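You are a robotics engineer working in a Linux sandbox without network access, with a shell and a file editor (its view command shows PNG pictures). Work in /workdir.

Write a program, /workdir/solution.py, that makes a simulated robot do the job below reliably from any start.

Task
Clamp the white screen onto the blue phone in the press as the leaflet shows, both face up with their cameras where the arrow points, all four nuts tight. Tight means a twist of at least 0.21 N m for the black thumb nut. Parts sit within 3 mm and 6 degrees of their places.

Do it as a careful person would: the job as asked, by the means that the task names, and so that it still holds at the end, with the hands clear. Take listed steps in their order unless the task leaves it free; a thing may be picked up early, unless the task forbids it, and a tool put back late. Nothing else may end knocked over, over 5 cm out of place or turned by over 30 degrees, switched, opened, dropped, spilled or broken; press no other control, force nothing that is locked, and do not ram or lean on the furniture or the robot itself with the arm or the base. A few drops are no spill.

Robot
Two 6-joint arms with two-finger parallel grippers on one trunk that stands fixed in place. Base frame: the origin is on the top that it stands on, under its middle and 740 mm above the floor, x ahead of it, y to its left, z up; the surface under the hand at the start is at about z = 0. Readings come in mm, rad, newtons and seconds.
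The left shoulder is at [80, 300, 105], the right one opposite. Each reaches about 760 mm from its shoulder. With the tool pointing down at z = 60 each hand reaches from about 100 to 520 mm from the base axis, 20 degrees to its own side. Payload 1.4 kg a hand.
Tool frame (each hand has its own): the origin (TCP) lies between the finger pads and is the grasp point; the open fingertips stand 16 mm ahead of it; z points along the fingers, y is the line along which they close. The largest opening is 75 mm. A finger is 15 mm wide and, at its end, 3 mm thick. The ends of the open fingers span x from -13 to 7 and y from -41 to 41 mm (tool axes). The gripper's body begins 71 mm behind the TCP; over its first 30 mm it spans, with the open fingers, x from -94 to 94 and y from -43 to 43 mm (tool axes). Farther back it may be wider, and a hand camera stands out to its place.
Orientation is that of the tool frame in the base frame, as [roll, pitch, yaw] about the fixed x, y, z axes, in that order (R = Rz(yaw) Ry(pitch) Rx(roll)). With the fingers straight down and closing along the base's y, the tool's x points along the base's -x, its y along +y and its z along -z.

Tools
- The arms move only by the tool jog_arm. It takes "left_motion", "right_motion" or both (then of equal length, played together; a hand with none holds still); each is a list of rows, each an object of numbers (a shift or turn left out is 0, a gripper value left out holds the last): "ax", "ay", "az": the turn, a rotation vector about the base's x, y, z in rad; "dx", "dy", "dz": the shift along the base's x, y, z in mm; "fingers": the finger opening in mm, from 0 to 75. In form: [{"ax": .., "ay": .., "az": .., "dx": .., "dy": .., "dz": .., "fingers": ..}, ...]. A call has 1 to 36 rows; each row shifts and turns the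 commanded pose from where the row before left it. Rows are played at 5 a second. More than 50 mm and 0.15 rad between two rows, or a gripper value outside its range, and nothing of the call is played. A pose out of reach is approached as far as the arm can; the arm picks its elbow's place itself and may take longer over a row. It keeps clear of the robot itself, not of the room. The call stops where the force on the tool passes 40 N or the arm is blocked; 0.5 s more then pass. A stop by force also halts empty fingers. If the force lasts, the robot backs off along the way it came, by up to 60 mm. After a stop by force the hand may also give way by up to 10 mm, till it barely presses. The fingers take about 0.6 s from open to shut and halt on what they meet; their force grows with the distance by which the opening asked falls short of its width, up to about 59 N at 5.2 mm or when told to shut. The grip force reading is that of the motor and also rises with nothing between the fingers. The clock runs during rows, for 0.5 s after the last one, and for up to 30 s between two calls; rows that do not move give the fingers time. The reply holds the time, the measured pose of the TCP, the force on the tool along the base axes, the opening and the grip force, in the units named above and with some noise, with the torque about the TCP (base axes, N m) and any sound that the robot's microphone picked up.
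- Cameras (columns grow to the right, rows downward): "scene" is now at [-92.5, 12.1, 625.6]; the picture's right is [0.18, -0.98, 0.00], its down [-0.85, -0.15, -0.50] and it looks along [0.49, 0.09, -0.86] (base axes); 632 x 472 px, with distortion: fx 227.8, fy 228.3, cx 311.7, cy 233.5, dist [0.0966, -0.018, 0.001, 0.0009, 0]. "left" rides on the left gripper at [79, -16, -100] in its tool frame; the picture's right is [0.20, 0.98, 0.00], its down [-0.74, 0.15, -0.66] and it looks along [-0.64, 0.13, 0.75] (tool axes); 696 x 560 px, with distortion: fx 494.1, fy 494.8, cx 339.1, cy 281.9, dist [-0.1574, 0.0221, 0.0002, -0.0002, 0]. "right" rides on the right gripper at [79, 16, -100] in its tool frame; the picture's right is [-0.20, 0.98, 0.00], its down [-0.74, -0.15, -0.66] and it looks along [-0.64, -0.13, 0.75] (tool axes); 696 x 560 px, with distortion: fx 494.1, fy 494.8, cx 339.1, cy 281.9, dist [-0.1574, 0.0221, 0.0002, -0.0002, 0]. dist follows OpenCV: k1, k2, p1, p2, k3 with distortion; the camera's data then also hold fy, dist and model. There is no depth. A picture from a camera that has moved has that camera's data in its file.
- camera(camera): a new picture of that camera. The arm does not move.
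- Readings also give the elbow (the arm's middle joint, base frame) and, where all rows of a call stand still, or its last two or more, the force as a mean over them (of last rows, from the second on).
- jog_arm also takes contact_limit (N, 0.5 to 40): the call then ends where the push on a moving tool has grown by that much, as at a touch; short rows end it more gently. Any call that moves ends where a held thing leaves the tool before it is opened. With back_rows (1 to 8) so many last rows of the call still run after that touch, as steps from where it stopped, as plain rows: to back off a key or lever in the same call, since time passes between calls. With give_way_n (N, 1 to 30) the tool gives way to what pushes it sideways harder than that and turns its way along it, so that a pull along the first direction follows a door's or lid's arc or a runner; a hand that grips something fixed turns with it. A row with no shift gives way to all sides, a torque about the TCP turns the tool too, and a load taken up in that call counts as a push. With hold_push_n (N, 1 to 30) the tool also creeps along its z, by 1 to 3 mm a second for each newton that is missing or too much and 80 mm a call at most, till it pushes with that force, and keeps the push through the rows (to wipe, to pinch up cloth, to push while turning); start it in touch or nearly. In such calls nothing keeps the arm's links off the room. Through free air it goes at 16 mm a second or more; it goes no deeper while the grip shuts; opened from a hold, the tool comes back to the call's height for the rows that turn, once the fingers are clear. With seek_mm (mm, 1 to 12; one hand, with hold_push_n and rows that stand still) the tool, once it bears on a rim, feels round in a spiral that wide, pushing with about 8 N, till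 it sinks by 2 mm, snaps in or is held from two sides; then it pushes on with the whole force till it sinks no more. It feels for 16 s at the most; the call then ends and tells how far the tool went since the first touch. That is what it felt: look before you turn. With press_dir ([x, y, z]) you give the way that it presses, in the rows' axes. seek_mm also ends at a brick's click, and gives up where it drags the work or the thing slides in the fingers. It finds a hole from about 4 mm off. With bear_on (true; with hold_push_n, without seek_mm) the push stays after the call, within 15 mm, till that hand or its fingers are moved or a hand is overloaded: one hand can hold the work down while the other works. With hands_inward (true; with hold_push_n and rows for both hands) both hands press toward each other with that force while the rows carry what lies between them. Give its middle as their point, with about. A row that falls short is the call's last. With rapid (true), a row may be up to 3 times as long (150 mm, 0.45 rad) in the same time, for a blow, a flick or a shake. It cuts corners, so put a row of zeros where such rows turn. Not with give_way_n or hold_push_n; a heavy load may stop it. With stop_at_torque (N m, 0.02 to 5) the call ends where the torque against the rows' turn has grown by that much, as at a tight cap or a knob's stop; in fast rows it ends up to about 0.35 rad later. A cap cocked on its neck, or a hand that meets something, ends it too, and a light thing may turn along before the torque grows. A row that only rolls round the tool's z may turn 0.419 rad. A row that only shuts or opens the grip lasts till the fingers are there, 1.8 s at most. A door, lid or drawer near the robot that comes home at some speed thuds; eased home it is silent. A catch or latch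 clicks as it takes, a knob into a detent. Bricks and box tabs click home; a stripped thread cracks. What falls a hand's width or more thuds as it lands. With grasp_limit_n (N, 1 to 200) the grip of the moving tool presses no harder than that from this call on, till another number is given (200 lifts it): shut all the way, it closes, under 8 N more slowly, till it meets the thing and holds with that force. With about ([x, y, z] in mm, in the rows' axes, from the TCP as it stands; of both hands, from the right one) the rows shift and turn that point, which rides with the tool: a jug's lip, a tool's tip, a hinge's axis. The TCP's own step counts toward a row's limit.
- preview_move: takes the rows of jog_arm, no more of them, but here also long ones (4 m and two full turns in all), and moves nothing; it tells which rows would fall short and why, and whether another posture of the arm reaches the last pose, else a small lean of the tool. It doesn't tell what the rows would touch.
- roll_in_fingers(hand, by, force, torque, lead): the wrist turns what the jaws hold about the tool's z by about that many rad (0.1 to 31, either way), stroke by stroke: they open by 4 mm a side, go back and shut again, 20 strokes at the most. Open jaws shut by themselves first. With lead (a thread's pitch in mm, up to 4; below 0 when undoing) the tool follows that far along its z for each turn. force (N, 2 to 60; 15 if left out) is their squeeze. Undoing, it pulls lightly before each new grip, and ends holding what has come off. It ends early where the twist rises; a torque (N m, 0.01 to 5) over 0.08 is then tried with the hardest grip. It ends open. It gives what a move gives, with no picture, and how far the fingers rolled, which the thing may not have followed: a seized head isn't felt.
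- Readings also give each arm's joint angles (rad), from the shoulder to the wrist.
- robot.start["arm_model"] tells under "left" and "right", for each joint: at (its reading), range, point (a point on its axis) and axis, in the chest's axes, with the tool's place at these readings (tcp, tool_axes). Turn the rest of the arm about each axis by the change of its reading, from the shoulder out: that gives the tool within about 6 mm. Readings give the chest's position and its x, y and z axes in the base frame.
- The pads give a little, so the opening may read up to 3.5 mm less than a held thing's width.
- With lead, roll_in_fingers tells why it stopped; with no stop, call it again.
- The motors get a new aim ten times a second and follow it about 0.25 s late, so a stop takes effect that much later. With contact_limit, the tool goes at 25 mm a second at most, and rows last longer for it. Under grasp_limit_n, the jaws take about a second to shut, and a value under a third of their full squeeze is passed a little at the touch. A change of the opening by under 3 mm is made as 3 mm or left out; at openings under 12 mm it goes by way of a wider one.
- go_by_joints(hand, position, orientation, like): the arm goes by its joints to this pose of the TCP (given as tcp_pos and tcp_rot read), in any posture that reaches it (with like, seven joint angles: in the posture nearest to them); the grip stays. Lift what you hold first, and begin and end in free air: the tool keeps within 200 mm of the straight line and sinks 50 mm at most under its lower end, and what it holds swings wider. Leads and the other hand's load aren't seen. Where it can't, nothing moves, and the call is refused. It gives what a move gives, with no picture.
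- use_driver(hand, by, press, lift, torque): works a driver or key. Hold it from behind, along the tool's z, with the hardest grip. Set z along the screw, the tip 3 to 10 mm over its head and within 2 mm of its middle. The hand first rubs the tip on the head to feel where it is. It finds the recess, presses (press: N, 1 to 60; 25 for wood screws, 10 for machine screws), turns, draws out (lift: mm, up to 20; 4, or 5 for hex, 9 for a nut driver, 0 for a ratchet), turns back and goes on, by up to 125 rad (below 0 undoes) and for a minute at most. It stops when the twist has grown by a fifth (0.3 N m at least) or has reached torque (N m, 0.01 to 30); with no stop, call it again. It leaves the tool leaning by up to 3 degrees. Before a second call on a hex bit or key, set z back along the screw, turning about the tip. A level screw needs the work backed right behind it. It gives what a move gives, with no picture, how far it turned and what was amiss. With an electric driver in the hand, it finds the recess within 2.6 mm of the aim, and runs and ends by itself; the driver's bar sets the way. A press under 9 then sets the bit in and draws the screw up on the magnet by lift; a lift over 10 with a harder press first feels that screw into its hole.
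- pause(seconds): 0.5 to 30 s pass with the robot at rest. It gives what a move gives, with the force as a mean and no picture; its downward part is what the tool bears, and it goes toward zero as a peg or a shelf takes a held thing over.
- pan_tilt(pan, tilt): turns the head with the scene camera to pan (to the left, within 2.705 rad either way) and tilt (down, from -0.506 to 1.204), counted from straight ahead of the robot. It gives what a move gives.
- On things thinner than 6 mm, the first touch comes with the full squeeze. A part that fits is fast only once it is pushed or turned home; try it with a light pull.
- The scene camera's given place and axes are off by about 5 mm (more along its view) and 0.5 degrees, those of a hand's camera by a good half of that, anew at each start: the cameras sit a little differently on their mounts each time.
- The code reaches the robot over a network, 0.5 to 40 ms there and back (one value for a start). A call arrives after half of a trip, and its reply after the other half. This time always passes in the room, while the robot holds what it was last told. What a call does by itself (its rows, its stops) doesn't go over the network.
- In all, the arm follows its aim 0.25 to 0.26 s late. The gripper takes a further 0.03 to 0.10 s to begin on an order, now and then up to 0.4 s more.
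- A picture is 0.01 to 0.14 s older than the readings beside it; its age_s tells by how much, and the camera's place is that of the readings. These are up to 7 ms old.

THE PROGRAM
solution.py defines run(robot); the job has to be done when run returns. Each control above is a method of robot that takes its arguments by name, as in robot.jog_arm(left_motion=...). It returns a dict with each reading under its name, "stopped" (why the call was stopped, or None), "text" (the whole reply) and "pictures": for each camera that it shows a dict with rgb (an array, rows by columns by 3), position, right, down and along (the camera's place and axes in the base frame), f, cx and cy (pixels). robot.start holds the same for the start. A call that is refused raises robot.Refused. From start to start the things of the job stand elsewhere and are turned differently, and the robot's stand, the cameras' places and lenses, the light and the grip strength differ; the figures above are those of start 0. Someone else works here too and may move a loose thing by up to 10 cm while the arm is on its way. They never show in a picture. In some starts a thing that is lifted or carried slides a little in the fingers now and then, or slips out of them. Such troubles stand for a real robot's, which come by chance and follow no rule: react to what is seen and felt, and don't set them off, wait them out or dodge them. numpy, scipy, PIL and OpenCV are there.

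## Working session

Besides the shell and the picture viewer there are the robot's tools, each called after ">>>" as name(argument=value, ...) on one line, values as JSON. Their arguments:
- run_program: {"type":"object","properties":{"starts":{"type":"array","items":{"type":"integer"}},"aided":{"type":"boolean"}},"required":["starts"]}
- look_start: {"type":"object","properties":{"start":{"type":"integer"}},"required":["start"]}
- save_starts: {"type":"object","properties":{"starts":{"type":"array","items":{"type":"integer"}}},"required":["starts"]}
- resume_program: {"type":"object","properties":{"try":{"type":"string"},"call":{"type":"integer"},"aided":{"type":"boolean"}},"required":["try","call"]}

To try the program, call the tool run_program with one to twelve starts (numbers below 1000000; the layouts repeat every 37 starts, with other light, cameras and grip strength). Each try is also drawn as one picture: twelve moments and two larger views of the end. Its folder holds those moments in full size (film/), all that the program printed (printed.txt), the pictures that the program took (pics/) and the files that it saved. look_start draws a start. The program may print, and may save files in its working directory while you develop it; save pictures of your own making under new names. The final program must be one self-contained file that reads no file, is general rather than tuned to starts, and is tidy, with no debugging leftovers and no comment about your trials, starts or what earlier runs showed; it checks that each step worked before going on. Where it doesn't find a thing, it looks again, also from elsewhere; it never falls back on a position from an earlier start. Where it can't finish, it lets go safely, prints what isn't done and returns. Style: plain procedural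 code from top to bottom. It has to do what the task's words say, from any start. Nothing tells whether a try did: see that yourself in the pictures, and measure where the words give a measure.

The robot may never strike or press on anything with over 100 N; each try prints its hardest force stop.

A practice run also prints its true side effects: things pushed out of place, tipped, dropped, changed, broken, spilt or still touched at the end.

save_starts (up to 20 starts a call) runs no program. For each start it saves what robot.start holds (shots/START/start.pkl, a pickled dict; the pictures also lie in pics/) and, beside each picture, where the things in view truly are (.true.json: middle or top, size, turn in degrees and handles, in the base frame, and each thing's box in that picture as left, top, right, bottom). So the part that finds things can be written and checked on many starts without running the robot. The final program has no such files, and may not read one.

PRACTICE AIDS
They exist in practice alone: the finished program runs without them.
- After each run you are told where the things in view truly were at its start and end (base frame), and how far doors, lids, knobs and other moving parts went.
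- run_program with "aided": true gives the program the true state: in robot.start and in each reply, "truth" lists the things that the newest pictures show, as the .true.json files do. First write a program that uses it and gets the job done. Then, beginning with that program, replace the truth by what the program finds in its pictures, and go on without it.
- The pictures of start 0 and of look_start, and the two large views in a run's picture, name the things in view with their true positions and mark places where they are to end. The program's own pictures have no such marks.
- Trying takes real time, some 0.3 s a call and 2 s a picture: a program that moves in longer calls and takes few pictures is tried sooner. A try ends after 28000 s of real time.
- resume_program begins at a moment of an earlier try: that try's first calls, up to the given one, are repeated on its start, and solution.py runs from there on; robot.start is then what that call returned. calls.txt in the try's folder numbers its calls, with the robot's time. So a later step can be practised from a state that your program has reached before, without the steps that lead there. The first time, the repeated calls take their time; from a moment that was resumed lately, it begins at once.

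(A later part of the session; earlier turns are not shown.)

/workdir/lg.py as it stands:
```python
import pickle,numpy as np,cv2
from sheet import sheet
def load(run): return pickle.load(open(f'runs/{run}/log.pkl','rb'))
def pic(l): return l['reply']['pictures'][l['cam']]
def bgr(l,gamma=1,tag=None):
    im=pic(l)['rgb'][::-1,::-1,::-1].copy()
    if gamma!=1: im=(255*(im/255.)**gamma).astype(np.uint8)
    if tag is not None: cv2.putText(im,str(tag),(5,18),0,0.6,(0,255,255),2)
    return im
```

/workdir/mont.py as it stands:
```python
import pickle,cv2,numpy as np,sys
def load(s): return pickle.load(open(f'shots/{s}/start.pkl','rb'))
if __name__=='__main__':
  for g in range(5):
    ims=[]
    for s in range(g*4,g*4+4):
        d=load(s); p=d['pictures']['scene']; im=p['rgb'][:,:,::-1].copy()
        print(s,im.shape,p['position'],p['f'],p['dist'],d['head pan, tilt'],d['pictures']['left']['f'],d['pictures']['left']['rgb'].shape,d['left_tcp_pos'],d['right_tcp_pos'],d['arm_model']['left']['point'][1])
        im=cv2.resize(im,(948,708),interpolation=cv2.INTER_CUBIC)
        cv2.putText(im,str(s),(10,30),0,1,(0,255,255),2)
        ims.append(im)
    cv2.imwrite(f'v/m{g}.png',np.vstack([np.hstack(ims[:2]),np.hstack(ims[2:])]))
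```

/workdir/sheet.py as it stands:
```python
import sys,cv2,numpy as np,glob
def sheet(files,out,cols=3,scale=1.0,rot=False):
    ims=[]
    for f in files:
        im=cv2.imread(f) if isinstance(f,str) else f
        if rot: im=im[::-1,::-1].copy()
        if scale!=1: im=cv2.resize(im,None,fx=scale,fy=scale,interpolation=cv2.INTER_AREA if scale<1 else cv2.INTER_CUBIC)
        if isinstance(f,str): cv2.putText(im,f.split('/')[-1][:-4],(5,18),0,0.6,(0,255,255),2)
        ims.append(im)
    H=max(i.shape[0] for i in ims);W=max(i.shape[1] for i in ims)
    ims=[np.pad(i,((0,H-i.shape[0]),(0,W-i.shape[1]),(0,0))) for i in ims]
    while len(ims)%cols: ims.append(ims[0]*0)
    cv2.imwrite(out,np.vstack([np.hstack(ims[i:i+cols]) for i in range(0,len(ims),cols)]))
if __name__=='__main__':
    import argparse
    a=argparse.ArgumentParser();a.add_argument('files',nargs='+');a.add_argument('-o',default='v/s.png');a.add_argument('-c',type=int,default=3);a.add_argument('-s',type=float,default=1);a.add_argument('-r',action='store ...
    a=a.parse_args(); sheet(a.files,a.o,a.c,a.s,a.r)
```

View /workdir/v/s.png

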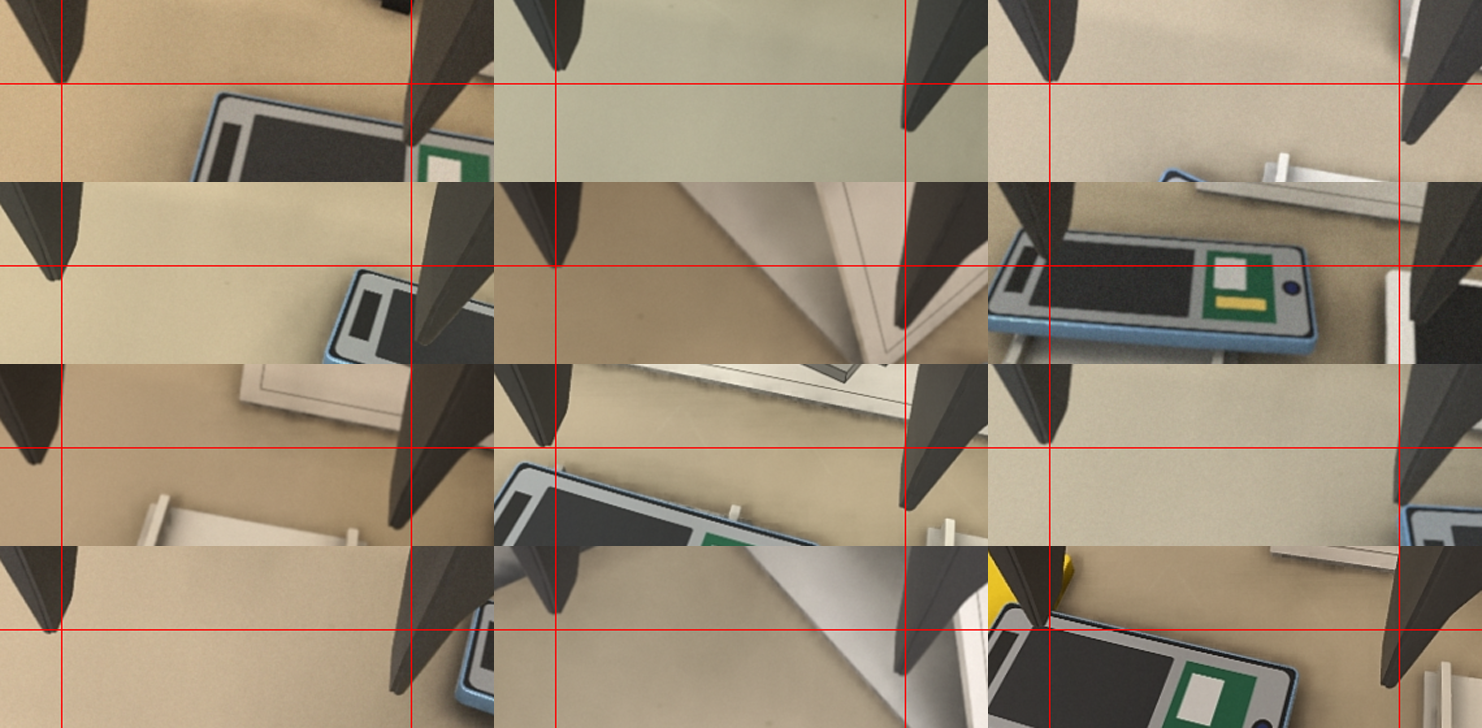

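```bash
cd /workdir; mkdir -p src; cat > src/10_geom.py <<'E'
import cv2
import numpy as np
from scipy.spatial.transform import Rotation

# ---------------------------------------------------------------- geometry (mm, rad; poses are 4 x 4)

UP = np.array([0.0, 0.0, 1.0])


def unit(v):
    v = np.asarray(v, float)
    return v / (np.linalg.norm(v, axis=-1, keepdims=True) + 1e-12)


def turn(v):
    return cv2.Rodrigues(np.asarray(v, float))[0]


def turn_of(R):
    return Rotation.from_matrix(R).as_rotvec()


def pose(p=(0, 0, 0), R=None):
    T = np.eye(4)
    T[:3, 3] = p
    if R is not None:
        T[:3, :3] = R
    return T


def flat(x, y, z=0.0, yaw=0.0):
    return pose((x, y, z), turn([0, 0, yaw]))


def inv(T):
    return pose(-T[:3, :3].T @ T[:3, 3], T[:3, :3].T)


def apply(T, X):
    return np.asarray(X, float) @ T[:3, :3].T + T[:3, 3]


def step_of(T):
    return np.r_[T[:3, 3], turn_of(T[:3, :3])]


def stepped(d):
    return pose(d[:3], turn(d[3:]))


def yaw_of(T):
    return np.arctan2(T[1, 0], T[0, 0])


def tilt_of(T):
    return np.arccos(np.clip(T[2, 2], -1, 1))


def wrap(a):
    return (a + np.pi) % (2 * np.pi) - np.pi


def gap_between(A, B):
    d = step_of(inv(A) @ B)
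    return np.linalg.norm(d[:3]), np.linalg.norm(d[3:])


def lifted(T, dz):
    return pose((0, 0, dz)) @ T


def rect(x0, x1, y0, y1):
    return np.array([[x0, y0], [x1, y0], [x1, y1], [x0, y1]], float)


def circle(r, x=0.0, y=0.0, n=32):
    a = np.arange(n) * 2 * np.pi / n
    return np.c_[x + r * np.cos(a), y + r * np.sin(a)]


def rounded(a, b, r):
    t = np.linspace(0, np.pi / 2, 4)
    corners = [(a - r, b - r), (r - a, b - r), (r - a, r - b), (a - r, r - b)]
    return np.vstack([np.c_[x + r * np.cos(t + k * np.pi / 2), y + r * np.sin(t + k * np.pi / 2)]
                      for k, (x, y) in enumerate(corners)])


def at_height(poly, z):
    return np.c_[poly, np.full(len(poly), float(z))]

E
cat > src/20_edges.py <<'E'
# ---------------------------------------------------------------- edge models
# An edge is a row: start, end, the normals of its two faces, the way out of the shape, the mix of red, green
# and blue in which the shape stands out (zeros: any), and its weight where both faces are seen.

ANY = (0, 0, 0)
DARK = (-0.58, -0.58, -0.58)
LIGHT = (0.58, 0.58, 0.58)
RED = (0.82, -0.41, -0.41)
ORANGE = (0.7, 0, -0.7)
GREEN = (-0.7, 0.7, 0)
YELLOW = (0.41, 0.41, -0.82)
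BLUE = (-0.7, 0, 0.7)


def drawn(poly, z, colour, hole=False):
    """The outline of a flat mark; poly runs counterclockwise."""
    a = at_height(poly, z)
    b = np.roll(a, -1, 0)
    out = unit(np.cross(b - a, UP)) * (-1 if hole else 1)
    return [np.r_[p, q, UP, UP, o, colour, -1] for p, q, o in zip(a, b, out)], []


def loft(rings, colour, crease=0.5, smooth=False, solid=True):
    """A body through rings (polygon, height), from the bottom up."""
    rings = [at_height(p, z) for p, z in rings]
    n = len(rings[0])
    sides = [unit(np.cross(np.roll(a, -1, 0) - a, b - a)) for a, b in zip(rings, rings[1:])]
    faces = [np.tile(-UP, (n, 1))] + sides + [np.tile(UP, (n, 1))]
    edges = []
    for k, ring in enumerate(rings):
        for i in range(n):
            f, g = faces[k][i], faces[k + 1][i]
            edges.append(np.r_[ring[i], ring[(i + 1) % n], f, g, unit(f + g), colour, crease])
            if k < len(sides):
                f, g = sides[k][i - 1], sides[k][i]
                edges.append(np.r_[ring[i], rings[k + 1][i], f, g, unit(f + g), colour, 0 if smooth else crease])
    planes = [np.r_[-UP, rings[0][0, 2]], np.r_[UP, -rings[-1][0, 2]]]
    planes += [np.r_[f, -f @ p] for ring, side in zip(rings, sides) for p, f in zip(ring, side)]
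    return edges, [np.array(planes)] if solid else []


def block(poly, z0, z1, colour, **kind):
    return loft([(poly, z0), (poly, z1)], colour, **kind)


def only_hiding(piece):
    return [], piece[1]


def sample_count(length, spacing):
    return np.maximum(1, np.round(length / spacing)).astype(int)


def make_model(pieces, spacing):
    """Points along the edges of the pieces, and the convex bodies that may hide them."""
    E = np.array([e for piece in pieces for e in piece[0]])
    length = np.linalg.norm(E[:, 3:6] - E[:, :3], axis=1)
    count = sample_count(length, spacing)
    index = np.repeat(np.arange(len(E)), count)
    t = np.concatenate([(np.arange(c) + 0.5) / c for c in count])[:, None]
    E = E[index]
    return dict(X=E[:, :3] * (1 - t) + E[:, 3:6] * t, along=unit(E[:, 3:6] - E[:, :3]), f=E[:, 6:9], g=E[:, 9:12],
                out=E[:, 12:15], colour=E[:, 15:18], crease=E[:, 18], span=(length / count)[index],
                bodies=[b for piece in pieces for b in piece[1]])

E
cat > src/30_fit.py <<'E'
# ---------------------------------------------------------------- fitting models to pictures
# A view is a dict: img, the lens, cam (the camera's pose) and free (the pixels that the gripper leaves free).


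def project(view, X):
    z = np.maximum(X[..., 2], 1.0)
    x, y = X[..., 0] / z, X[..., 1] / z
    k1, k2, p1, p2 = view["dist"][:4]
    r2 = np.minimum(x * x + y * y, 4.0)
    k = 1 + k1 * r2 + k2 * r2 * r2
    return np.stack([view["f"] * (x * k + 2 * p1 * x * y + p2 * (r2 + 2 * x * x)) + view["cx"],
                     view["fy"] * (y * k + p1 * (r2 + 2 * y * y) + 2 * p2 * x * y) + view["cy"]], -1)


def pixels_of(view, X):
    return project(view, apply(inv(view["cam"]), X))


def rays_of(view, uv):
    K = np.array([[view["f"], 0, view["cx"]], [0, view["fy"], view["cy"]], [0, 0, 1]])
    stop = (cv2.TERM_CRITERIA_COUNT, 20, 0)
    xy = cv2.undistortPointsIter(np.asarray(uv, float).reshape(-1, 1, 2), K, view["dist"], None, None, stop)
    return unit(np.c_[xy.reshape(-1, 2), np.ones(len(xy))]) @ view["cam"][:3, :3].T


def on_level(view, uv, z):
    """Where the rays through these pixels meet the height z."""
    d, eye = rays_of(view, uv), view["cam"][:3, 3]
    return eye + d * ((z - eye[2]) / np.minimum(d[:, 2], -1e-3))[:, None]


def mask_at(mask, uv):
    u, v = np.round(uv[..., 0]).astype(int), np.round(uv[..., 1]).astype(int)
    inside = (u >= 2) & (v >= 2) & (u < mask.shape[1] - 2) & (v < mask.shape[0] - 2)
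    return inside & (mask[np.where(inside, v, 0), np.where(inside, u, 0)] > 0)


def hidden_by(bodies, X, eye):
    """Which of the points lie behind one of the convex bodies."""
    hidden = np.zeros(len(X), bool)
    for planes in bodies:
        a, b = X @ planes[:, :3].T + planes[:, 3], planes[:, :3] @ eye + planes[:, 3]
        t = a / np.where(np.abs(a - b) < 1e-9, 1e-9, a - b)
        enter = np.where((a > 0) & (b <= 0), t, 0).max(1)
        leave = np.where((a <= 0) & (b > 0), t, 1).min(1)
        hidden |= (enter < leave) & ~((a > 0) & (b > 0)).any(1)
    return hidden


def visible_edges(view, model, T, others=()):
    """The model's points in sight at pose T: index, pixel, outward normal in the picture, colour and weight."""
    C = inv(view["cam"]) @ T
    eye = inv(C)[:3, 3]
    to_eye = unit(eye - model["X"])
    f, g = (model["f"] * to_eye).sum(1) > 0, (model["g"] * to_eye).sum(1) > 0
    fold = f & g & (model["crease"] > 0)
    i = np.flatnonzero((f != g) | fold | (f & (model["crease"] < 0)))
    X = apply(C, model["X"][i])
    uv = project(view, X)
    keep = (X[:, 2] > 20) & mask_at(view["free"], uv)
    i, X, uv = i[keep], X[keep], uv[keep]
    near = model["X"][i] + 0.15 * model["out"][i] + 0.3 * to_eye[i]
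    keep = ~hidden_by(model["bodies"], near, eye)
    for other, S in others:
        rel = inv(S) @ T
        keep &= ~hidden_by(other["bodies"], apply(rel, near), apply(rel, eye))
    i, X, uv = i[keep], X[keep], uv[keep]
    tangent = (project(view, X + 0.1 * model["along"][i] @ C[:3, :3].T) - uv) / 0.1
    normal = unit(tangent[:, ::-1] * (1, -1))
    outward = project(view, X + 0.1 * model["out"][i] @ C[:3, :3].T) - uv
    normal *= np.where((normal * outward).sum(1) < 0, -1, 1)[:, None]
    weight = np.minimum(np.linalg.norm(tangent, axis=1) * model["span"][i] / 4, 2)
    weight *= np.where(fold[i], model["crease"][i], 1)
    return i, uv, normal, model["colour"][i] * ~fold[i, None], weight


def edge_strength(view, uv, normal, colour, reach):
    """For each point, how strongly an edge shows at each pixel from -reach to reach along its normal."""
    s = np.arange(-reach - 2, reach + 3, dtype=np.float32)
    line = uv[:, None] + s[:, None] * normal[:, None]
    side = (normal[:, ::-1] * (1, -1))[:, None]
    profile = 0
    for k in (-1.2, 0, 1.2):
        at = (line + k * side).astype(np.float32)
        profile = profile + cv2.remap(view["img"], at, None, cv2.INTER_LINEAR, borderMode=cv2.BORDER_REPLICATE) / 3
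    slope = (profile[:, :-2] - profile[:, 2:]) / (profile[:, 1:-1].mean(2, keepdims=True) * 0.15 + 100) * 115
    signed = (slope * colour[:, None]).sum(2)
    strength = np.where(colour.any(1)[:, None], signed, np.linalg.norm(slope, axis=2))
    return strength * mask_at(view["free"], line[:, 1:-1])


def find_edges(view, uv, normal, colour, reach):
    """The offset of the likeliest edge along each normal, and how far it can be trusted (0 to 1)."""
    g = edge_strength(view, uv, normal, colour, reach)
    a, b, c = g[:, :-2], g[:, 1:-1], g[:, 2:]
    s = np.arange(-reach, reach + 1)
    peak = (b >= a) & (b > c) & (a != 0) & (c != 0)
    k = np.argmax(np.where(peak, b, 0) * np.exp(-0.7 * (s / reach) ** 2), 1)
    rows = np.arange(len(uv))
    a, b, c, peak = a[rows, k], b[rows, k], c[rows, k], peak[rows, k]
    offset = s[k] + 0.5 * (a - c) / np.minimum(a - 2 * b + c, -1e-6)
    return np.where(peak, offset, 0), peak * np.clip((b - 4) / 14, 0, 1)


def edge_rows(view, C, X, normal):
    """How far each edge point moves along its normal for a small step of the model in its own frame."""
    Xc = apply(C, X)
    uv = project(view, Xc)
    J = np.stack([((project(view, Xc + 0.01 * C[:3, k]) - uv) * normal).sum(1) / 0.01 for k in range(3)], 1)
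    return np.c_[J, np.cross(X, J)]


def spread(*sigma):
    """The information of a pose that is known to so many mm (three) and degrees (three)."""
    return np.diag(1 / np.r_[sigma[:3], np.radians(sigma[3:])] ** 2)


def fit(view, model, T, prior, reaches=(8, 5, 3, 3), others=(), mean=None):
    """Draws the pose T to the picture's edges; prior is the information that ties it to mean (or to T)."""
    mean = T if mean is None else mean
    result = dict(T=T, info=np.zeros((6, 6)), match=0.0, length=0.0)
    for reach in reaches:
        i, uv, normal, colour, weight = visible_edges(view, model, T, others)
        if len(i) < 8:
            break
        offset, trust = find_edges(view, uv, normal, colour, reach)
        J = edge_rows(view, inv(view["cam"]) @ T, model["X"][i], normal)
        off_mean = step_of(inv(T) @ mean)
        d = np.zeros(6)
        for scale in np.geomspace(reach, max(0.5, reach / 6), 6):
            w = weight * trust / (1 + ((offset - J @ d) / scale) ** 2) ** 2
            info = J.T @ (J * w[:, None])
            d = np.linalg.solve(info + prior, J.T @ (w * offset) + prior @ off_mean)
        T = T @ stepped(d)
        hit = weight * trust * (np.abs(offset - J @ d) < 1.0)
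        result = dict(T=T, info=info, match=hit.sum() / weight.sum(), length=4 * hit.sum())
    return result

E
cat > dv.py <<'E'
import glob,json,pickle,sys,time
for f in sorted(glob.glob('/workdir/src/[0-9]*.py')):
    exec(compile(open(f).read(),f,'exec'))
from sheet import sheet
np.set_printoptions(precision=2,suppress=True,linewidth=200)
def rawview(p):
    R=np.array([p['right'],p['down'],p['along']]).T; U,_,V=np.linalg.svd(R)
    im=p['rgb']
    return dict(rgb=im,img=cv2.GaussianBlur(im.astype(np.float32),(0,0),0.7),f=p['f'],fy=p['fy'],cx=p['cx'],cy=p['cy'],dist=np.array(p['dist'],float),cam=pose(p['position'],U@V),free=np.ones(im.shape[:2],np.uint8))
def fileview(path):
    p=json.load(open(path+'.json')); p['rgb']=cv2.imread(path+'.png')[:,:,::-1].copy(); return rawview(p)
def overlay(view,items,s=2,gamma=0.7,crop=None,reach=3,rot=True):
    im=(255*(view['rgb'][:,:,::-1]/255.)**gamma).astype(np.uint8)
    im=cv2.resize(im,None,fx=s,fy=s,interpolation=cv2.INTER_CUBIC)
    for it in items:
        model,T=it[:2]
        i,uv,n,c,w=visible_edges(view,model,T,it[2] if len(it)>2 else ())
        if not len(i): continue
        o,t=find_edges(view,uv,n,c,reach)
        for u,oo,tt in zip(uv,o,t):
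            col=(0,255,0) if abs(oo)<0.5 and tt>0.3 else (0,255,255) if abs(oo)<1 and tt>0.3 else (255,0,0) if tt<=0.3 else (0,0,255)
            cv2.circle(im,(int(((u[0]+.5)*s-.5)*16),int(((u[1]+.5)*s-.5)*16)),14,col,-1,cv2.LINE_AA,4)
    if crop is not None:
        x,y,r=[int(v*s) for v in crop]; im=np.pad(im,((r,r),(r,r),(0,0)))[max(y,0):y+2*r,max(x,0):x+2*r]
    return im[::-1,::-1].copy() if rot else im
E
python3 - <<'E'
from lg import *
L=load('008_start0')
ims=[]
for i in (0,3,6):
    im=bgr(L[i],0.5); im=cv2.resize(im[:400],None,fx=1.5,fy=1.5,interpolation=cv2.INTER_CUBIC)
    ims.append(im)
im=bgr(L[7],0.5); ims.append(cv2.resize(im[:400],None,fx=1.5,fy=1.5,interpolation=cv2.INTER_CUBIC))
sheet(ims,'v/s.png',2)
# polygon vertices of the silhouettes
for i in range(14):
    im=pic(L[i])['rgb'][::-1,::-1].astype(np.float32).max(2); im=cv2.GaussianBlur(im,(0,0),0.8)
    big=cv2.resize(im,None,fx=4,fy=4,interpolation=cv2.INTER_CUBIC)
    m=(big<(105 if i<7 else 100)).astype(np.uint8)
    cs,_=cv2.findContours(m,cv2.RETR_LIST,cv2.CHAIN_APPROX_NONE)
    out=[]
    for c in sorted(cs,key=cv2.contourArea)[::-1][:2]:
        if cv2.contourArea(c)<16*500: continue
        a=cv2.approxPolyDP(c,5,True)[:,0]/4-0.375
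        out.append([tuple(np.round(p).astype(int).tolist()) for p in a if p[1]>20])
    if i in (0,2,4,6,7,10,13): print(i,out)
E
```

```text
0 [[(0, 289), (164, 235), (186, 261), (220, 321), (224, 324), (230, 323), (243, 294), (252, 208), (419, 158), (253, 205), (255, 164), (264, 75), (321, 78), (342, 74), (349, 68), (368, 29), (371, 27), (451, 34), (544, 46), (547, 48), (543, 76), (534, 125), (530, 128), (533, 130), (491, 339), (489, 370), (492, 373), (498, 371), (543, 318), (695, 198), (695, 87), (692, 85), (658, 31), (107, 31), (106, 34), (126, 34), (134, 31), (137, 32), (137, 29), (149, 26), (149, 29), (143, 32), (140, 32), (135, 39), (43, 39), (43, 42), (64, 96), (79, 128), (161, 233), (39, 274)], [(60, 27), (58, 32), (60, 34), (68, 33)]]
2 [[(0, 289), (122, 248), (203, 223), (238, 268), (270, 331), (272, 333), (278, 332), (290, 300), (301, 194), (390, 166), (309, 189), (302, 189), (312, 79), (315, 78), (405, 87), (421, 87), (433, 83), (437, 78), (446, 34), (492, 39), (494, 41), (476, 140), (473, 144), (475, 146), (451, 266), (437, 353), (437, 360), (444, 363), (484, 304), (626, 173), (643, 139), (644, 131), (633, 105), (634, 102), (631, 99), (601, 29), (123, 27), (122, 31), (125, 34), (136, 32), (137, 38), (128, 41), (106, 39), (104, 45), (101, 45), (98, 40), (96, 41), (99, 54), (107, 52), (110, 55), (123, 95), (121, 101), (107, 104), (100, 101), (104, 115), (109, 118), (127, 116), (130, 117), (147, 147), (201, 221), (0, 287)]]
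4 [[(0, 289), (119, 249), (242, 211), (287, 274), (313, 338), (317, 341), (322, 340), (330, 316), (333, 298), (346, 181), (388, 167), (351, 177), (347, 176), (355, 84), (359, 82), (434, 90), (437, 92), (427, 151), (424, 157), (425, 161), (392, 327), (390, 351), (397, 355), (400, 352), (425, 300), (430, 293), (554, 158), (568, 118), (566, 115), (552, 50), (555, 48), (591, 53), (166, 35), (175, 68), (176, 84), (174, 87), (157, 92), (144, 93), (111, 105), (101, 101), (100, 103), (103, 114), (109, 118), (117, 118), (165, 107), (173, 103), (182, 103), (196, 141), (241, 209), (46, 271)]]
6 [[(0, 289), (144, 241), (279, 200), (329, 280), (350, 346), (354, 348), (360, 348), (381, 292), (387, 283), (490, 154), (496, 139), (525, 129), (499, 136), (498, 135), (503, 101), (505, 100), (559, 108), (572, 107), (579, 102), (587, 83), (600, 43), (598, 35), (221, 35), (224, 61), (222, 63), (220, 61), (220, 65), (213, 75), (188, 81), (182, 81), (147, 91), (144, 90), (136, 94), (123, 96), (107, 102), (103, 99), (99, 99), (103, 115), (109, 119), (129, 117), (164, 108), (175, 103), (202, 98), (221, 91), (228, 86), (230, 90), (236, 120), (242, 138), (276, 198), (72, 262), (0, 287)], [(490, 419), (494, 424), (515, 432), (524, 432), (538, 437), (542, 436), (651, 461), (657, 465), (662, 464), (681, 470), (695, 472), (695, 468), (682, 464), (674, 464), (668, 462), (606, 449), (598, 446), (564, 439), (548, 433), (533, 431), (519, 426)]]
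7 [[(47, 25), (0, 92), (0, 185), (156, 309), (205, 366), (209, 367), (214, 363), (213, 334), (202, 268), (185, 187), (185, 180), (312, 225), (348, 241), (459, 279), (462, 282), (464, 295), (476, 319), (484, 319), (498, 297), (501, 295), (695, 369), (695, 355), (692, 355), (692, 352), (686, 352), (685, 345), (679, 348), (678, 351), (676, 347), (669, 347), (667, 345), (666, 341), (663, 339), (659, 342), (655, 342), (645, 336), (635, 336), (633, 332), (626, 332), (624, 329), (613, 328), (611, 326), (603, 324), (601, 321), (583, 316), (580, 312), (573, 312), (569, 304), (565, 305), (559, 302), (556, 303), (547, 296), (541, 297), (531, 291), (528, 292), (523, 287), (519, 289), (506, 285), (522, 253), (618, 134), (634, 107), (664, 28), (659, 22)], [(159, 37), (222, 27), (350, 59), (357, 65), (368, 68), (382, 69), (442, 65), (451, 153), (459, 267), (443, 258), (429, 255), (423, 248), (407, 246), (399, 241), (388, 238), (379, 230), (367, 229), (366, 226), (364, 227), (360, 222), (343, 221), (334, 215), (322, 215), (305, 209), (297, 210), (292, 208), (291, 205), (287, 206), (281, 201), (274, 200), (269, 195), (264, 196), (259, 192), (235, 186), (227, 181), (208, 176), (200, 171), (192, 172), (187, 168), (182, 168), (167, 95), (159, 49)]]
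10 [[(0, 108), (0, 115), (39, 127), (112, 153), (251, 294), (284, 351), (288, 354), (295, 351), (272, 213), (274, 210), (384, 251), (392, 305), (402, 333), (408, 334), (411, 331), (436, 274), (439, 271), (695, 366), (695, 353), (689, 350), (675, 348), (671, 343), (665, 343), (656, 341), (653, 338), (643, 337), (638, 333), (634, 333), (632, 328), (626, 330), (619, 326), (610, 326), (608, 322), (604, 322), (598, 318), (596, 320), (579, 312), (575, 313), (567, 307), (557, 304), (553, 300), (550, 301), (537, 295), (532, 289), (526, 291), (521, 287), (516, 287), (510, 281), (502, 283), (501, 280), (490, 276), (486, 271), (480, 273), (468, 269), (463, 264), (456, 264), (450, 259), (446, 259), (456, 241), (534, 127), (542, 108), (564, 25), (562, 22), (106, 34), (107, 43), (121, 42), (125, 43), (99, 115), (106, 144), (104, 145), (97, 140), (94, 141), (88, 137), (85, 138), (80, 133), (75, 135), (69, 130), (58, 129), (50, 124), (32, 119), (31, 117), (19, 115)], [(249, 82), (312, 75), (368, 71), (381, 210), (381, 235), (375, 231), (363, 231), (361, 228), (353, 224), (347, 226), (339, 219), (334, 220), (330, 216), (323, 217), (314, 210), (300, 209), (291, 203), (286, 204), (272, 199), (267, 189), (247, 85)]]
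13 [[(101, 23), (99, 35), (112, 76), (116, 80), (121, 93), (129, 97), (140, 97), (195, 89), (197, 106), (205, 139), (241, 186), (239, 189), (231, 186), (223, 186), (220, 182), (213, 181), (207, 176), (202, 178), (196, 174), (186, 174), (174, 168), (165, 166), (161, 163), (156, 163), (152, 161), (143, 160), (141, 162), (256, 204), (320, 283), (344, 343), (352, 343), (355, 341), (373, 278), (386, 256), (391, 252), (578, 322), (588, 324), (591, 327), (612, 335), (623, 337), (625, 340), (642, 345), (653, 351), (661, 351), (664, 355), (695, 366), (695, 359), (688, 355), (677, 354), (672, 350), (666, 350), (654, 346), (653, 343), (646, 344), (634, 336), (629, 336), (627, 334), (623, 335), (620, 331), (606, 326), (603, 327), (601, 324), (589, 323), (579, 316), (562, 311), (532, 295), (519, 292), (508, 286), (477, 276), (464, 267), (457, 267), (449, 263), (443, 263), (432, 258), (427, 253), (414, 252), (400, 245), (396, 248), (393, 247), (400, 231), (454, 142), (464, 117), (480, 27), (479, 23)]]
```

View /workdir/v/s.png

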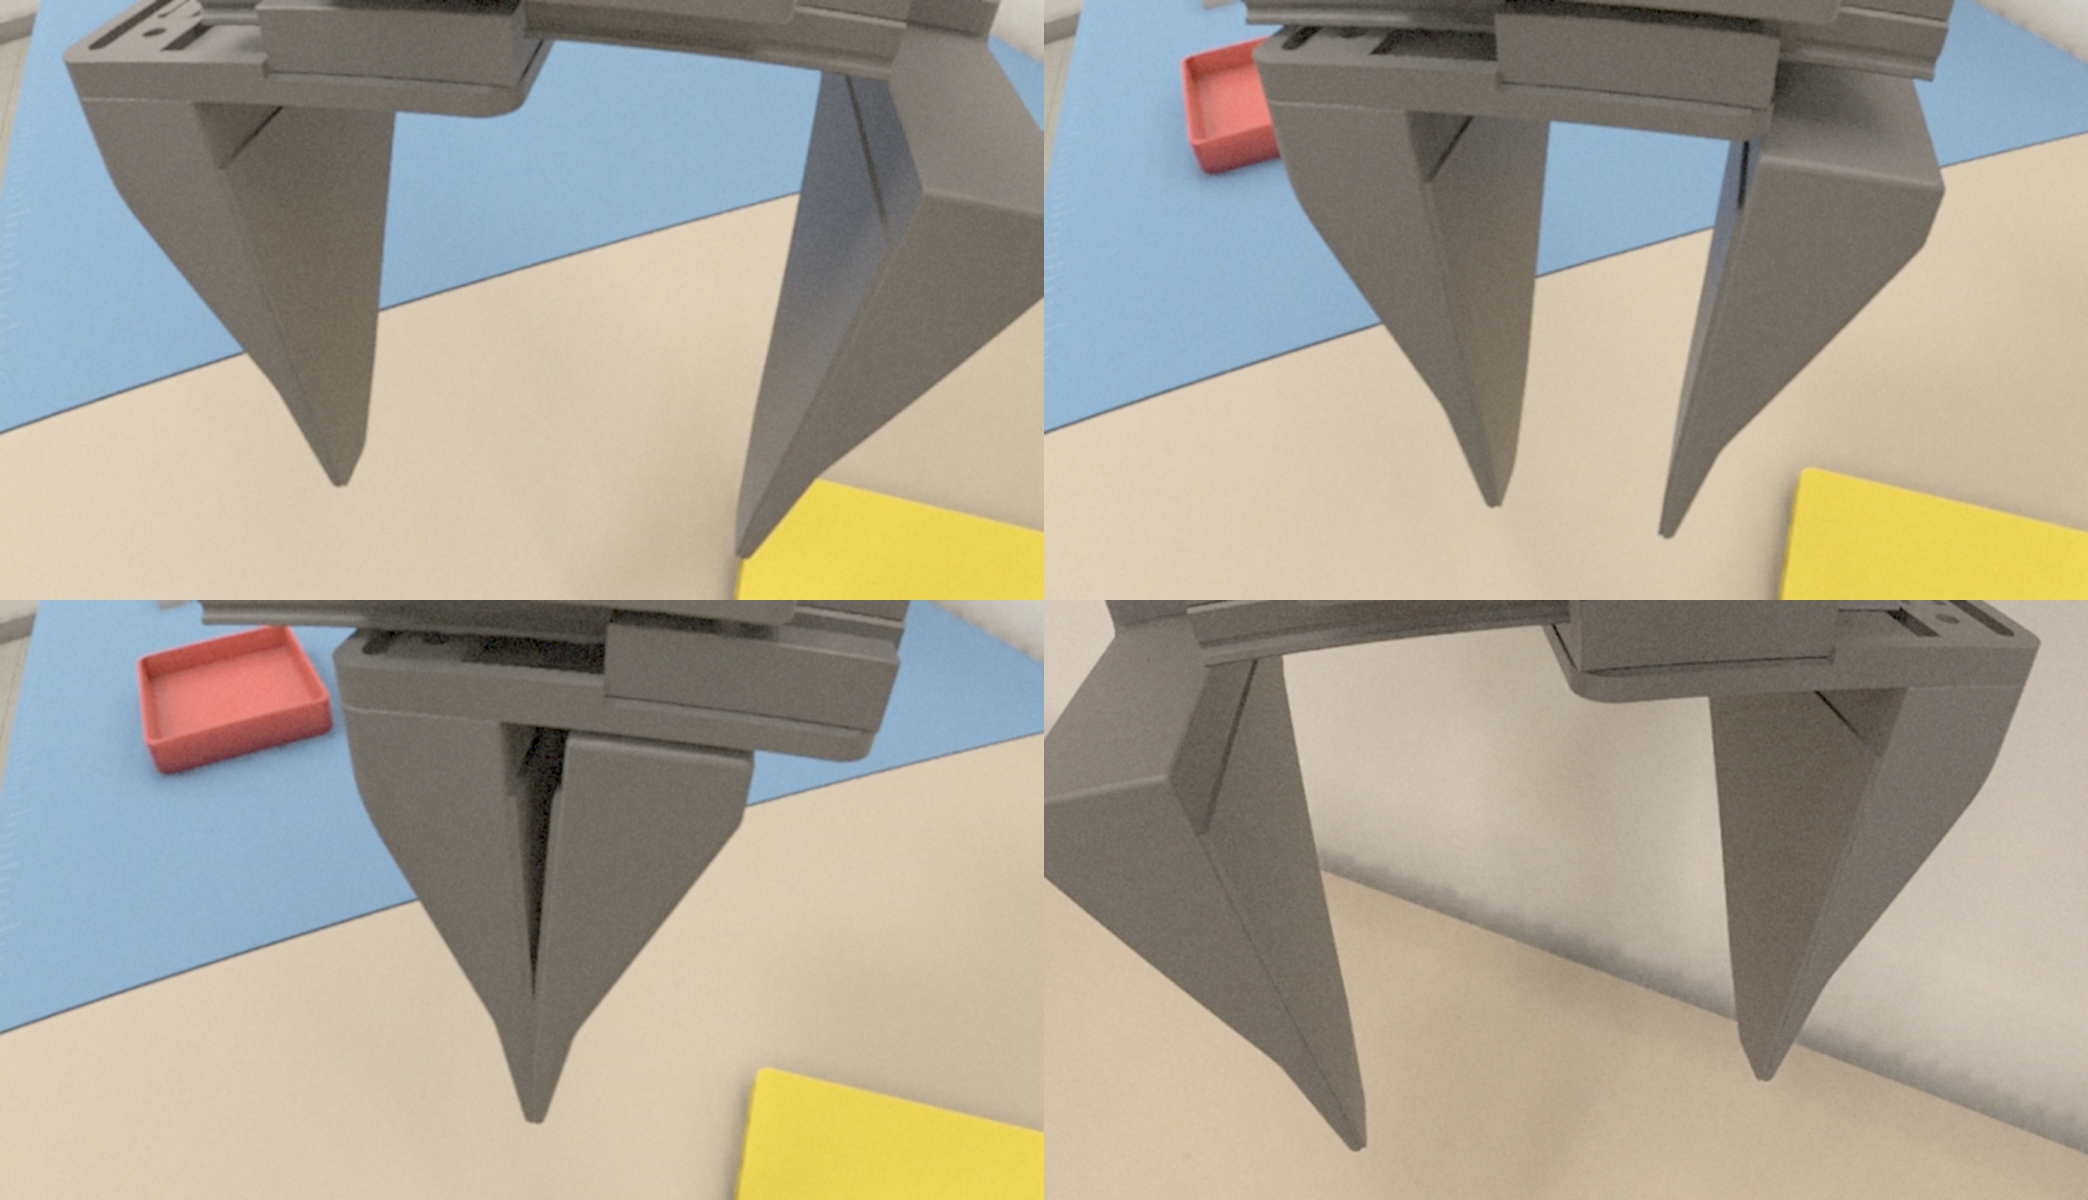

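```bash
cd /workdir; cat > t3.py <<'E'
from dv import *
from lg import load,pic
L=load('008_start0')
v=rawview(pic(L[0]))
R=np.array([[0.203,0.979,0],[-0.738,0.153,-0.657],[-0.643,0.133,0.754]]).T;U,_,V=np.linalg.svd(R)
v['cam']=pose([78.7,-16.45,-98.9],U@V)
gaps=[75.1,44.9,19,0]
P={'tipout':([(221,322),(271,332),(314,339),(351,347)],[(499,371),(444,363),(399,353),(360,348)]),
'tipin':([(231,323),(278,332),(322,340),(356,348)],[(490,371),(437,360),(390,351),(356,348)]),
'kink':([(186,261),(238,268),(287,274),(329,280)],[(543,318),(484,304),(427,297),(383,290)]),
'top':([(82,131),None,(196,141),(245,142)],[None,(626,173),(554,158),(492,152)]),
'back':([(243,294),(290,300),None,None],[(491,339),None,None,None]),
'Btop':([None]*4,[None,(643,135),(567,117),(503,102)]),
'Bin':([None]*4,[(615,130),(520,117),None,(380,92)]),
'Atop':([(44,39),(104,40),(165,38),(222,36)],[None]*4),
'flange':([(349,72),(436,82),(512,92),(578,104)],[None]*4),
'slit':([(148,111),(220,118),(285,124),(345,130)],[None]*4),
}
for k,(A,B) in P.items():
  for s,pts in ((1,A),(-1,B)):
    M=np.zeros((3,3));b=np.zeros(3);n=0
    for g,p in zip(gaps,pts):
        if p is None: continue
        d=rays_of(v,[(695-p[0],559-p[1])])[0]; o=v['cam'][:3,3]-[0,s*g/2,0]
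        Q=np.eye(3)-np.outer(d,d); M+=Q;b+=Q@o;n+=1
    if n>1: print(k,s,np.linalg.solve(M,b))
E
python3 t3.py
```

```text
tipout 1 [ 7.05  0.06 13.77]
tipout -1 [ 6.28 -3.12 14.97]
tipin 1 [ 4.19 -0.89 17.94]
tipin -1 [ 4.42 -1.19 17.88]
kink 1 [ 4.38  6.12 -8.52]
kink -1 [ 5.22 -8.21 -9.61]
top 1 [  4.46  21.03 -45.51]
top -1 [  7.72 -24.88 -52.56]
back 1 [-7.75 -0.6  18.17]
Btop -1 [  7.61 -24.85 -60.6 ]
Bin -1 [  6.77  -5.39 -59.48]
Atop 1 [  4.1   22.26 -66.01]
flange 1 [  2.16 -36.59 -60.65]
slit 1 [  7.36   0.7  -52.89]
```

```bash
cd /workdir; cat >> src/30_fit.py <<'E'

def slid_to_edges(view, model, T, shift, others=()):
    """Slides the model over the picture by up to shift pixels; gives how well it lies at best, and its pose."""
    i, uv, normal, colour, weight = visible_edges(view, model, T, others)
    if len(i) < 8:
        return 0.0, T
    if "slopes" not in view:
        soft = cv2.GaussianBlur(view["img"], (0, 0), 1.4)
        view["slopes"] = [cv2.Sobel(soft, -1, *d) / 4 * (view["free"][..., None] > 0) for d in ((1, 0), (0, 1))]
    k = slice(None, None, 1 + len(i) // 250)
    uv, normal, colour, weight = uv[k], normal[k], colour[k], weight[k]
    steps = np.arange(-shift, shift + 1, 2 if shift < 30 else 3)
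    grid = np.stack(np.meshgrid(steps, steps), -1).reshape(-1, 2)
    at = (uv[:, None] + grid).astype(np.float32)
    gx, gy = [cv2.remap(g, at, None, cv2.INTER_NEAREST) for g in view["slopes"]]
    slope = -gx * normal[:, None, :1] - gy * normal[:, None, 1:]
    signed = np.einsum("nkc,nc->nk", slope, colour)
    strength = np.where(colour.any(1)[:, None], signed, np.linalg.norm(slope, axis=2))
    score = weight @ np.clip(strength / 20, -0.3, 1) / weight.sum()
    best = np.argmax(score * (1 - 0.1 * (grid ** 2).sum(1) / max(shift, 1) ** 2))
    distance = np.linalg.norm(apply(T, model["X"][i]).mean(0) - view["cam"][:3, 3])
    before, after = rays_of(view, [uv.mean(0), uv.mean(0) + grid[best]])
    return score[best], pose((after - before) * distance) @ T

E
cat > cal.py <<'E'
from dv import *
import dv
def calibrate(builder,P,free,obs,poses,priors,iters=6,reaches=None,psig=None,verbose=True):
    """obs: list of (view,posekey,args[,others]); poses: key->T; priors: key->(mean,info)"""
    P=dict(P); P0=dict(P); keys=list(poses); nf=len(free)
    orig=dv.sample_count
    for it in range(iters):
        reach=(reaches or [6,4,3,2,2,2,2,2,2,2])[it]
        n=nf+6*len(keys); H=np.zeros((n,n)); b=np.zeros(n); cache={}; tot=[0,0,0]
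        for o in obs:
            view,key,args=o[:3]
            if args not in cache:
                st=[]
                def sc(l,s): st.append(orig(l,s)); return st[-1]
                dv.sample_count=sc; m=builder(P,*args); dv.sample_count=lambda l,s: st[0]
                D=[(builder({**P,k:P[k]+0.01},*args)['X']-m['X'])/0.01 for k in free]
                dv.sample_count=orig
                cache[args]=(m,D)
            m,D=cache[args]; T=poses[key]
            i,uv,nm,c,w=visible_edges(view,m,T,o[3] if len(o)>3 else ())
            if len(i)<8: continue
            off,tr=find_edges(view,uv,nm,c,reach)
            J=edge_rows(view,inv(view['cam'])@T,m['X'][i],nm)
            Jp=np.stack([(J[:,:3]*d[i]).sum(1) for d in D],1) if nf else np.zeros((len(i),0))
            ww=w*tr/(1+(off/max(0.6,reach/3))**2)**2
            k=keys.index(key); idx=np.r_[np.arange(nf),nf+6*k+np.arange(6)]
            A=np.c_[Jp,J]; H[np.ix_(idx,idx)]+=A.T@(A*ww[:,None]); b[idx]+=A.T@(ww*off)
            tot[0]+=(ww*off**2).sum(); tot[1]+=ww.sum(); tot[2]+=w.sum()
        for j,k in enumerate(free):
            s=(psig or {}).get(k,3.); H[j,j]+=1/s**2; b[j]+=(P0[k]-P[k])/s**2
        for k,key in enumerate(keys):
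            mean,info=priors[key]; sl=slice(nf+6*k,nf+6*k+6)
            H[sl,sl]+=info; b[sl]+=info@step_of(inv(poses[key])@mean)
        d=np.linalg.solve(H,b)
        for j,k in enumerate(free): P[k]+=d[j]
        for k,key in enumerate(keys): poses[key]=poses[key]@stepped(d[nf+6*k:nf+6*k+6])
        if verbose: print('it',it,'rms %.3f frac %.2f'%(np.sqrt(tot[0]/tot[1]),tot[1]/tot[2]))
    sd=np.sqrt(np.diag(np.linalg.inv(H)))[:nf]
    print(' '.join('%s=%.2f(%.2f)'%(k,P[k],s) for k,s in zip(free,sd)))
    return P
E
cat > calf.py <<'E'
from cal import *
from lg import load,pic
import mont
def nominal(h):
    s=1 if h=='left' else -1
    R=np.array([[0.203*s,0.979,0],[-0.738,0.153*s,-0.657],[-0.643,0.133*s,0.754]]).T;U,_,V=np.linalg.svd(R)
    return pose([78.7,-16.45*s,-99.4],U@V)
P=dict(z0=17.,f0=6.,b0=-8.,t0=2.,i0=0.,z1=-9.,f1=6.,b1=-20.,t1=7.,i1=0.,z2=-49.,f2=6.,b2=-40.,t2=23.,i2=1.)
def builder(P,gap):
    pcs=[]
    for s in (1,-1):
        rings=[]
        for k in '210':
            y=sorted([s*(gap/2+P['i'+k]),s*(gap/2+P['t'+k])])
            rings.append((rect(P['b'+k],P['f'+k],*y),P['z'+k]))
        pcs.append(loft(rings,DARK,crease=0,solid=False))
        pcs+= [only_hiding(loft(rings[:2],DARK)),only_hiding(loft(rings[1:],DARK))]
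    return make_model(pcs,1.0)
obs=[];poses={};priors={}
def add(p,h,gap,key):
    v=rawview(p); v['cam']=nominal(h); v['free'][455:]=0
    obs.append((v,key,(round(gap,1),)))
    if key not in poses:
        m=builder(P,gap)
        A=np.eye(6); c=v['cam'][:3,3]
        # prior about the camera centre
        A[:3,3:]=-np.array([[0,-c[2],c[1]],[c[2],0,-c[0]],[-c[1],c[0],0]])
        info=A.T@spread(2.5,2.5,2.5,0.3,0.3,0.3)@A
        sc,T=slid_to_edges(v,m,np.eye(4),28)
        r=fit(v,m,T,info,(10,8,6,4),mean=np.eye(4))
        poses[key]=r['T']; priors[key]=(np.eye(4),info)
for l in load('008_start0'):
    if l['name']=='fing' and l['last'][l['cam']+'_finger_gap']>5: add(pic(l),l['cam'],l['last'][l['cam']+'_finger_gap'],('m',l['cam']))
for s in range(1,39):
    d=mont.load(s)
    for h in ('left','right'): add(d['pictures'][h],h,75.1,(s,h))
P=calibrate(builder,P,list(P),obs,poses,priors,iters=10,reaches=[10,8,6,5,4,3,3,2,2,2],psig=dict(i0=0.05,b1=10,b2=10))
D=np.array([step_of(inv(nominal(k[1]))@inv(T)@nominal(k[1])) for k,T in poses.items()]); D[:,3:]*=57.3
print(D.mean(0),D.std(0),np.abs(D).max(0))
sheet([overlay(obs[i][0],[(builder(P,*obs[i][2]),poses[obs[i][1]])],s=1.4)[:620] for i in (0,3,6,20)],'v/s.png',2)
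E
python3 calf.py
```

```text
it 0 rms 1.182 frac 0.60
it 1 rms 0.704 frac 0.73
it 2 rms 0.376 frac 0.82
it 3 rms 0.284 frac 0.83
it 4 rms 0.260 frac 0.81
it 5 rms 0.231 frac 0.78
it 6 rms 0.228 frac 0.78
it 7 rms 0.187 frac 0.73
it 8 rms 0.183 frac 0.73
it 9 rms 0.181 frac 0.73
z0=16.12(0.29) f0=5.81(0.29) b0=-6.58(0.29) t0=2.80(0.03) i0=0.03(0.02) z1=-10.79(0.29) f1=5.81(0.29) b1=-29.94(0.30) t1=7.61(0.03) i1=0.87(0.02) z2=-48.89(0.29) f2=5.81(0.29) b2=-63.95(0.35) t2=23.53(0.05) i2=3.33(0.04)
[ 0.02  0.04  0.07 -0.02  0.05  0.03] [1.84 1.68 3.26 0.16 0.13 0.16] [4.34 3.53 7.89 0.36 0.38 0.48]
```

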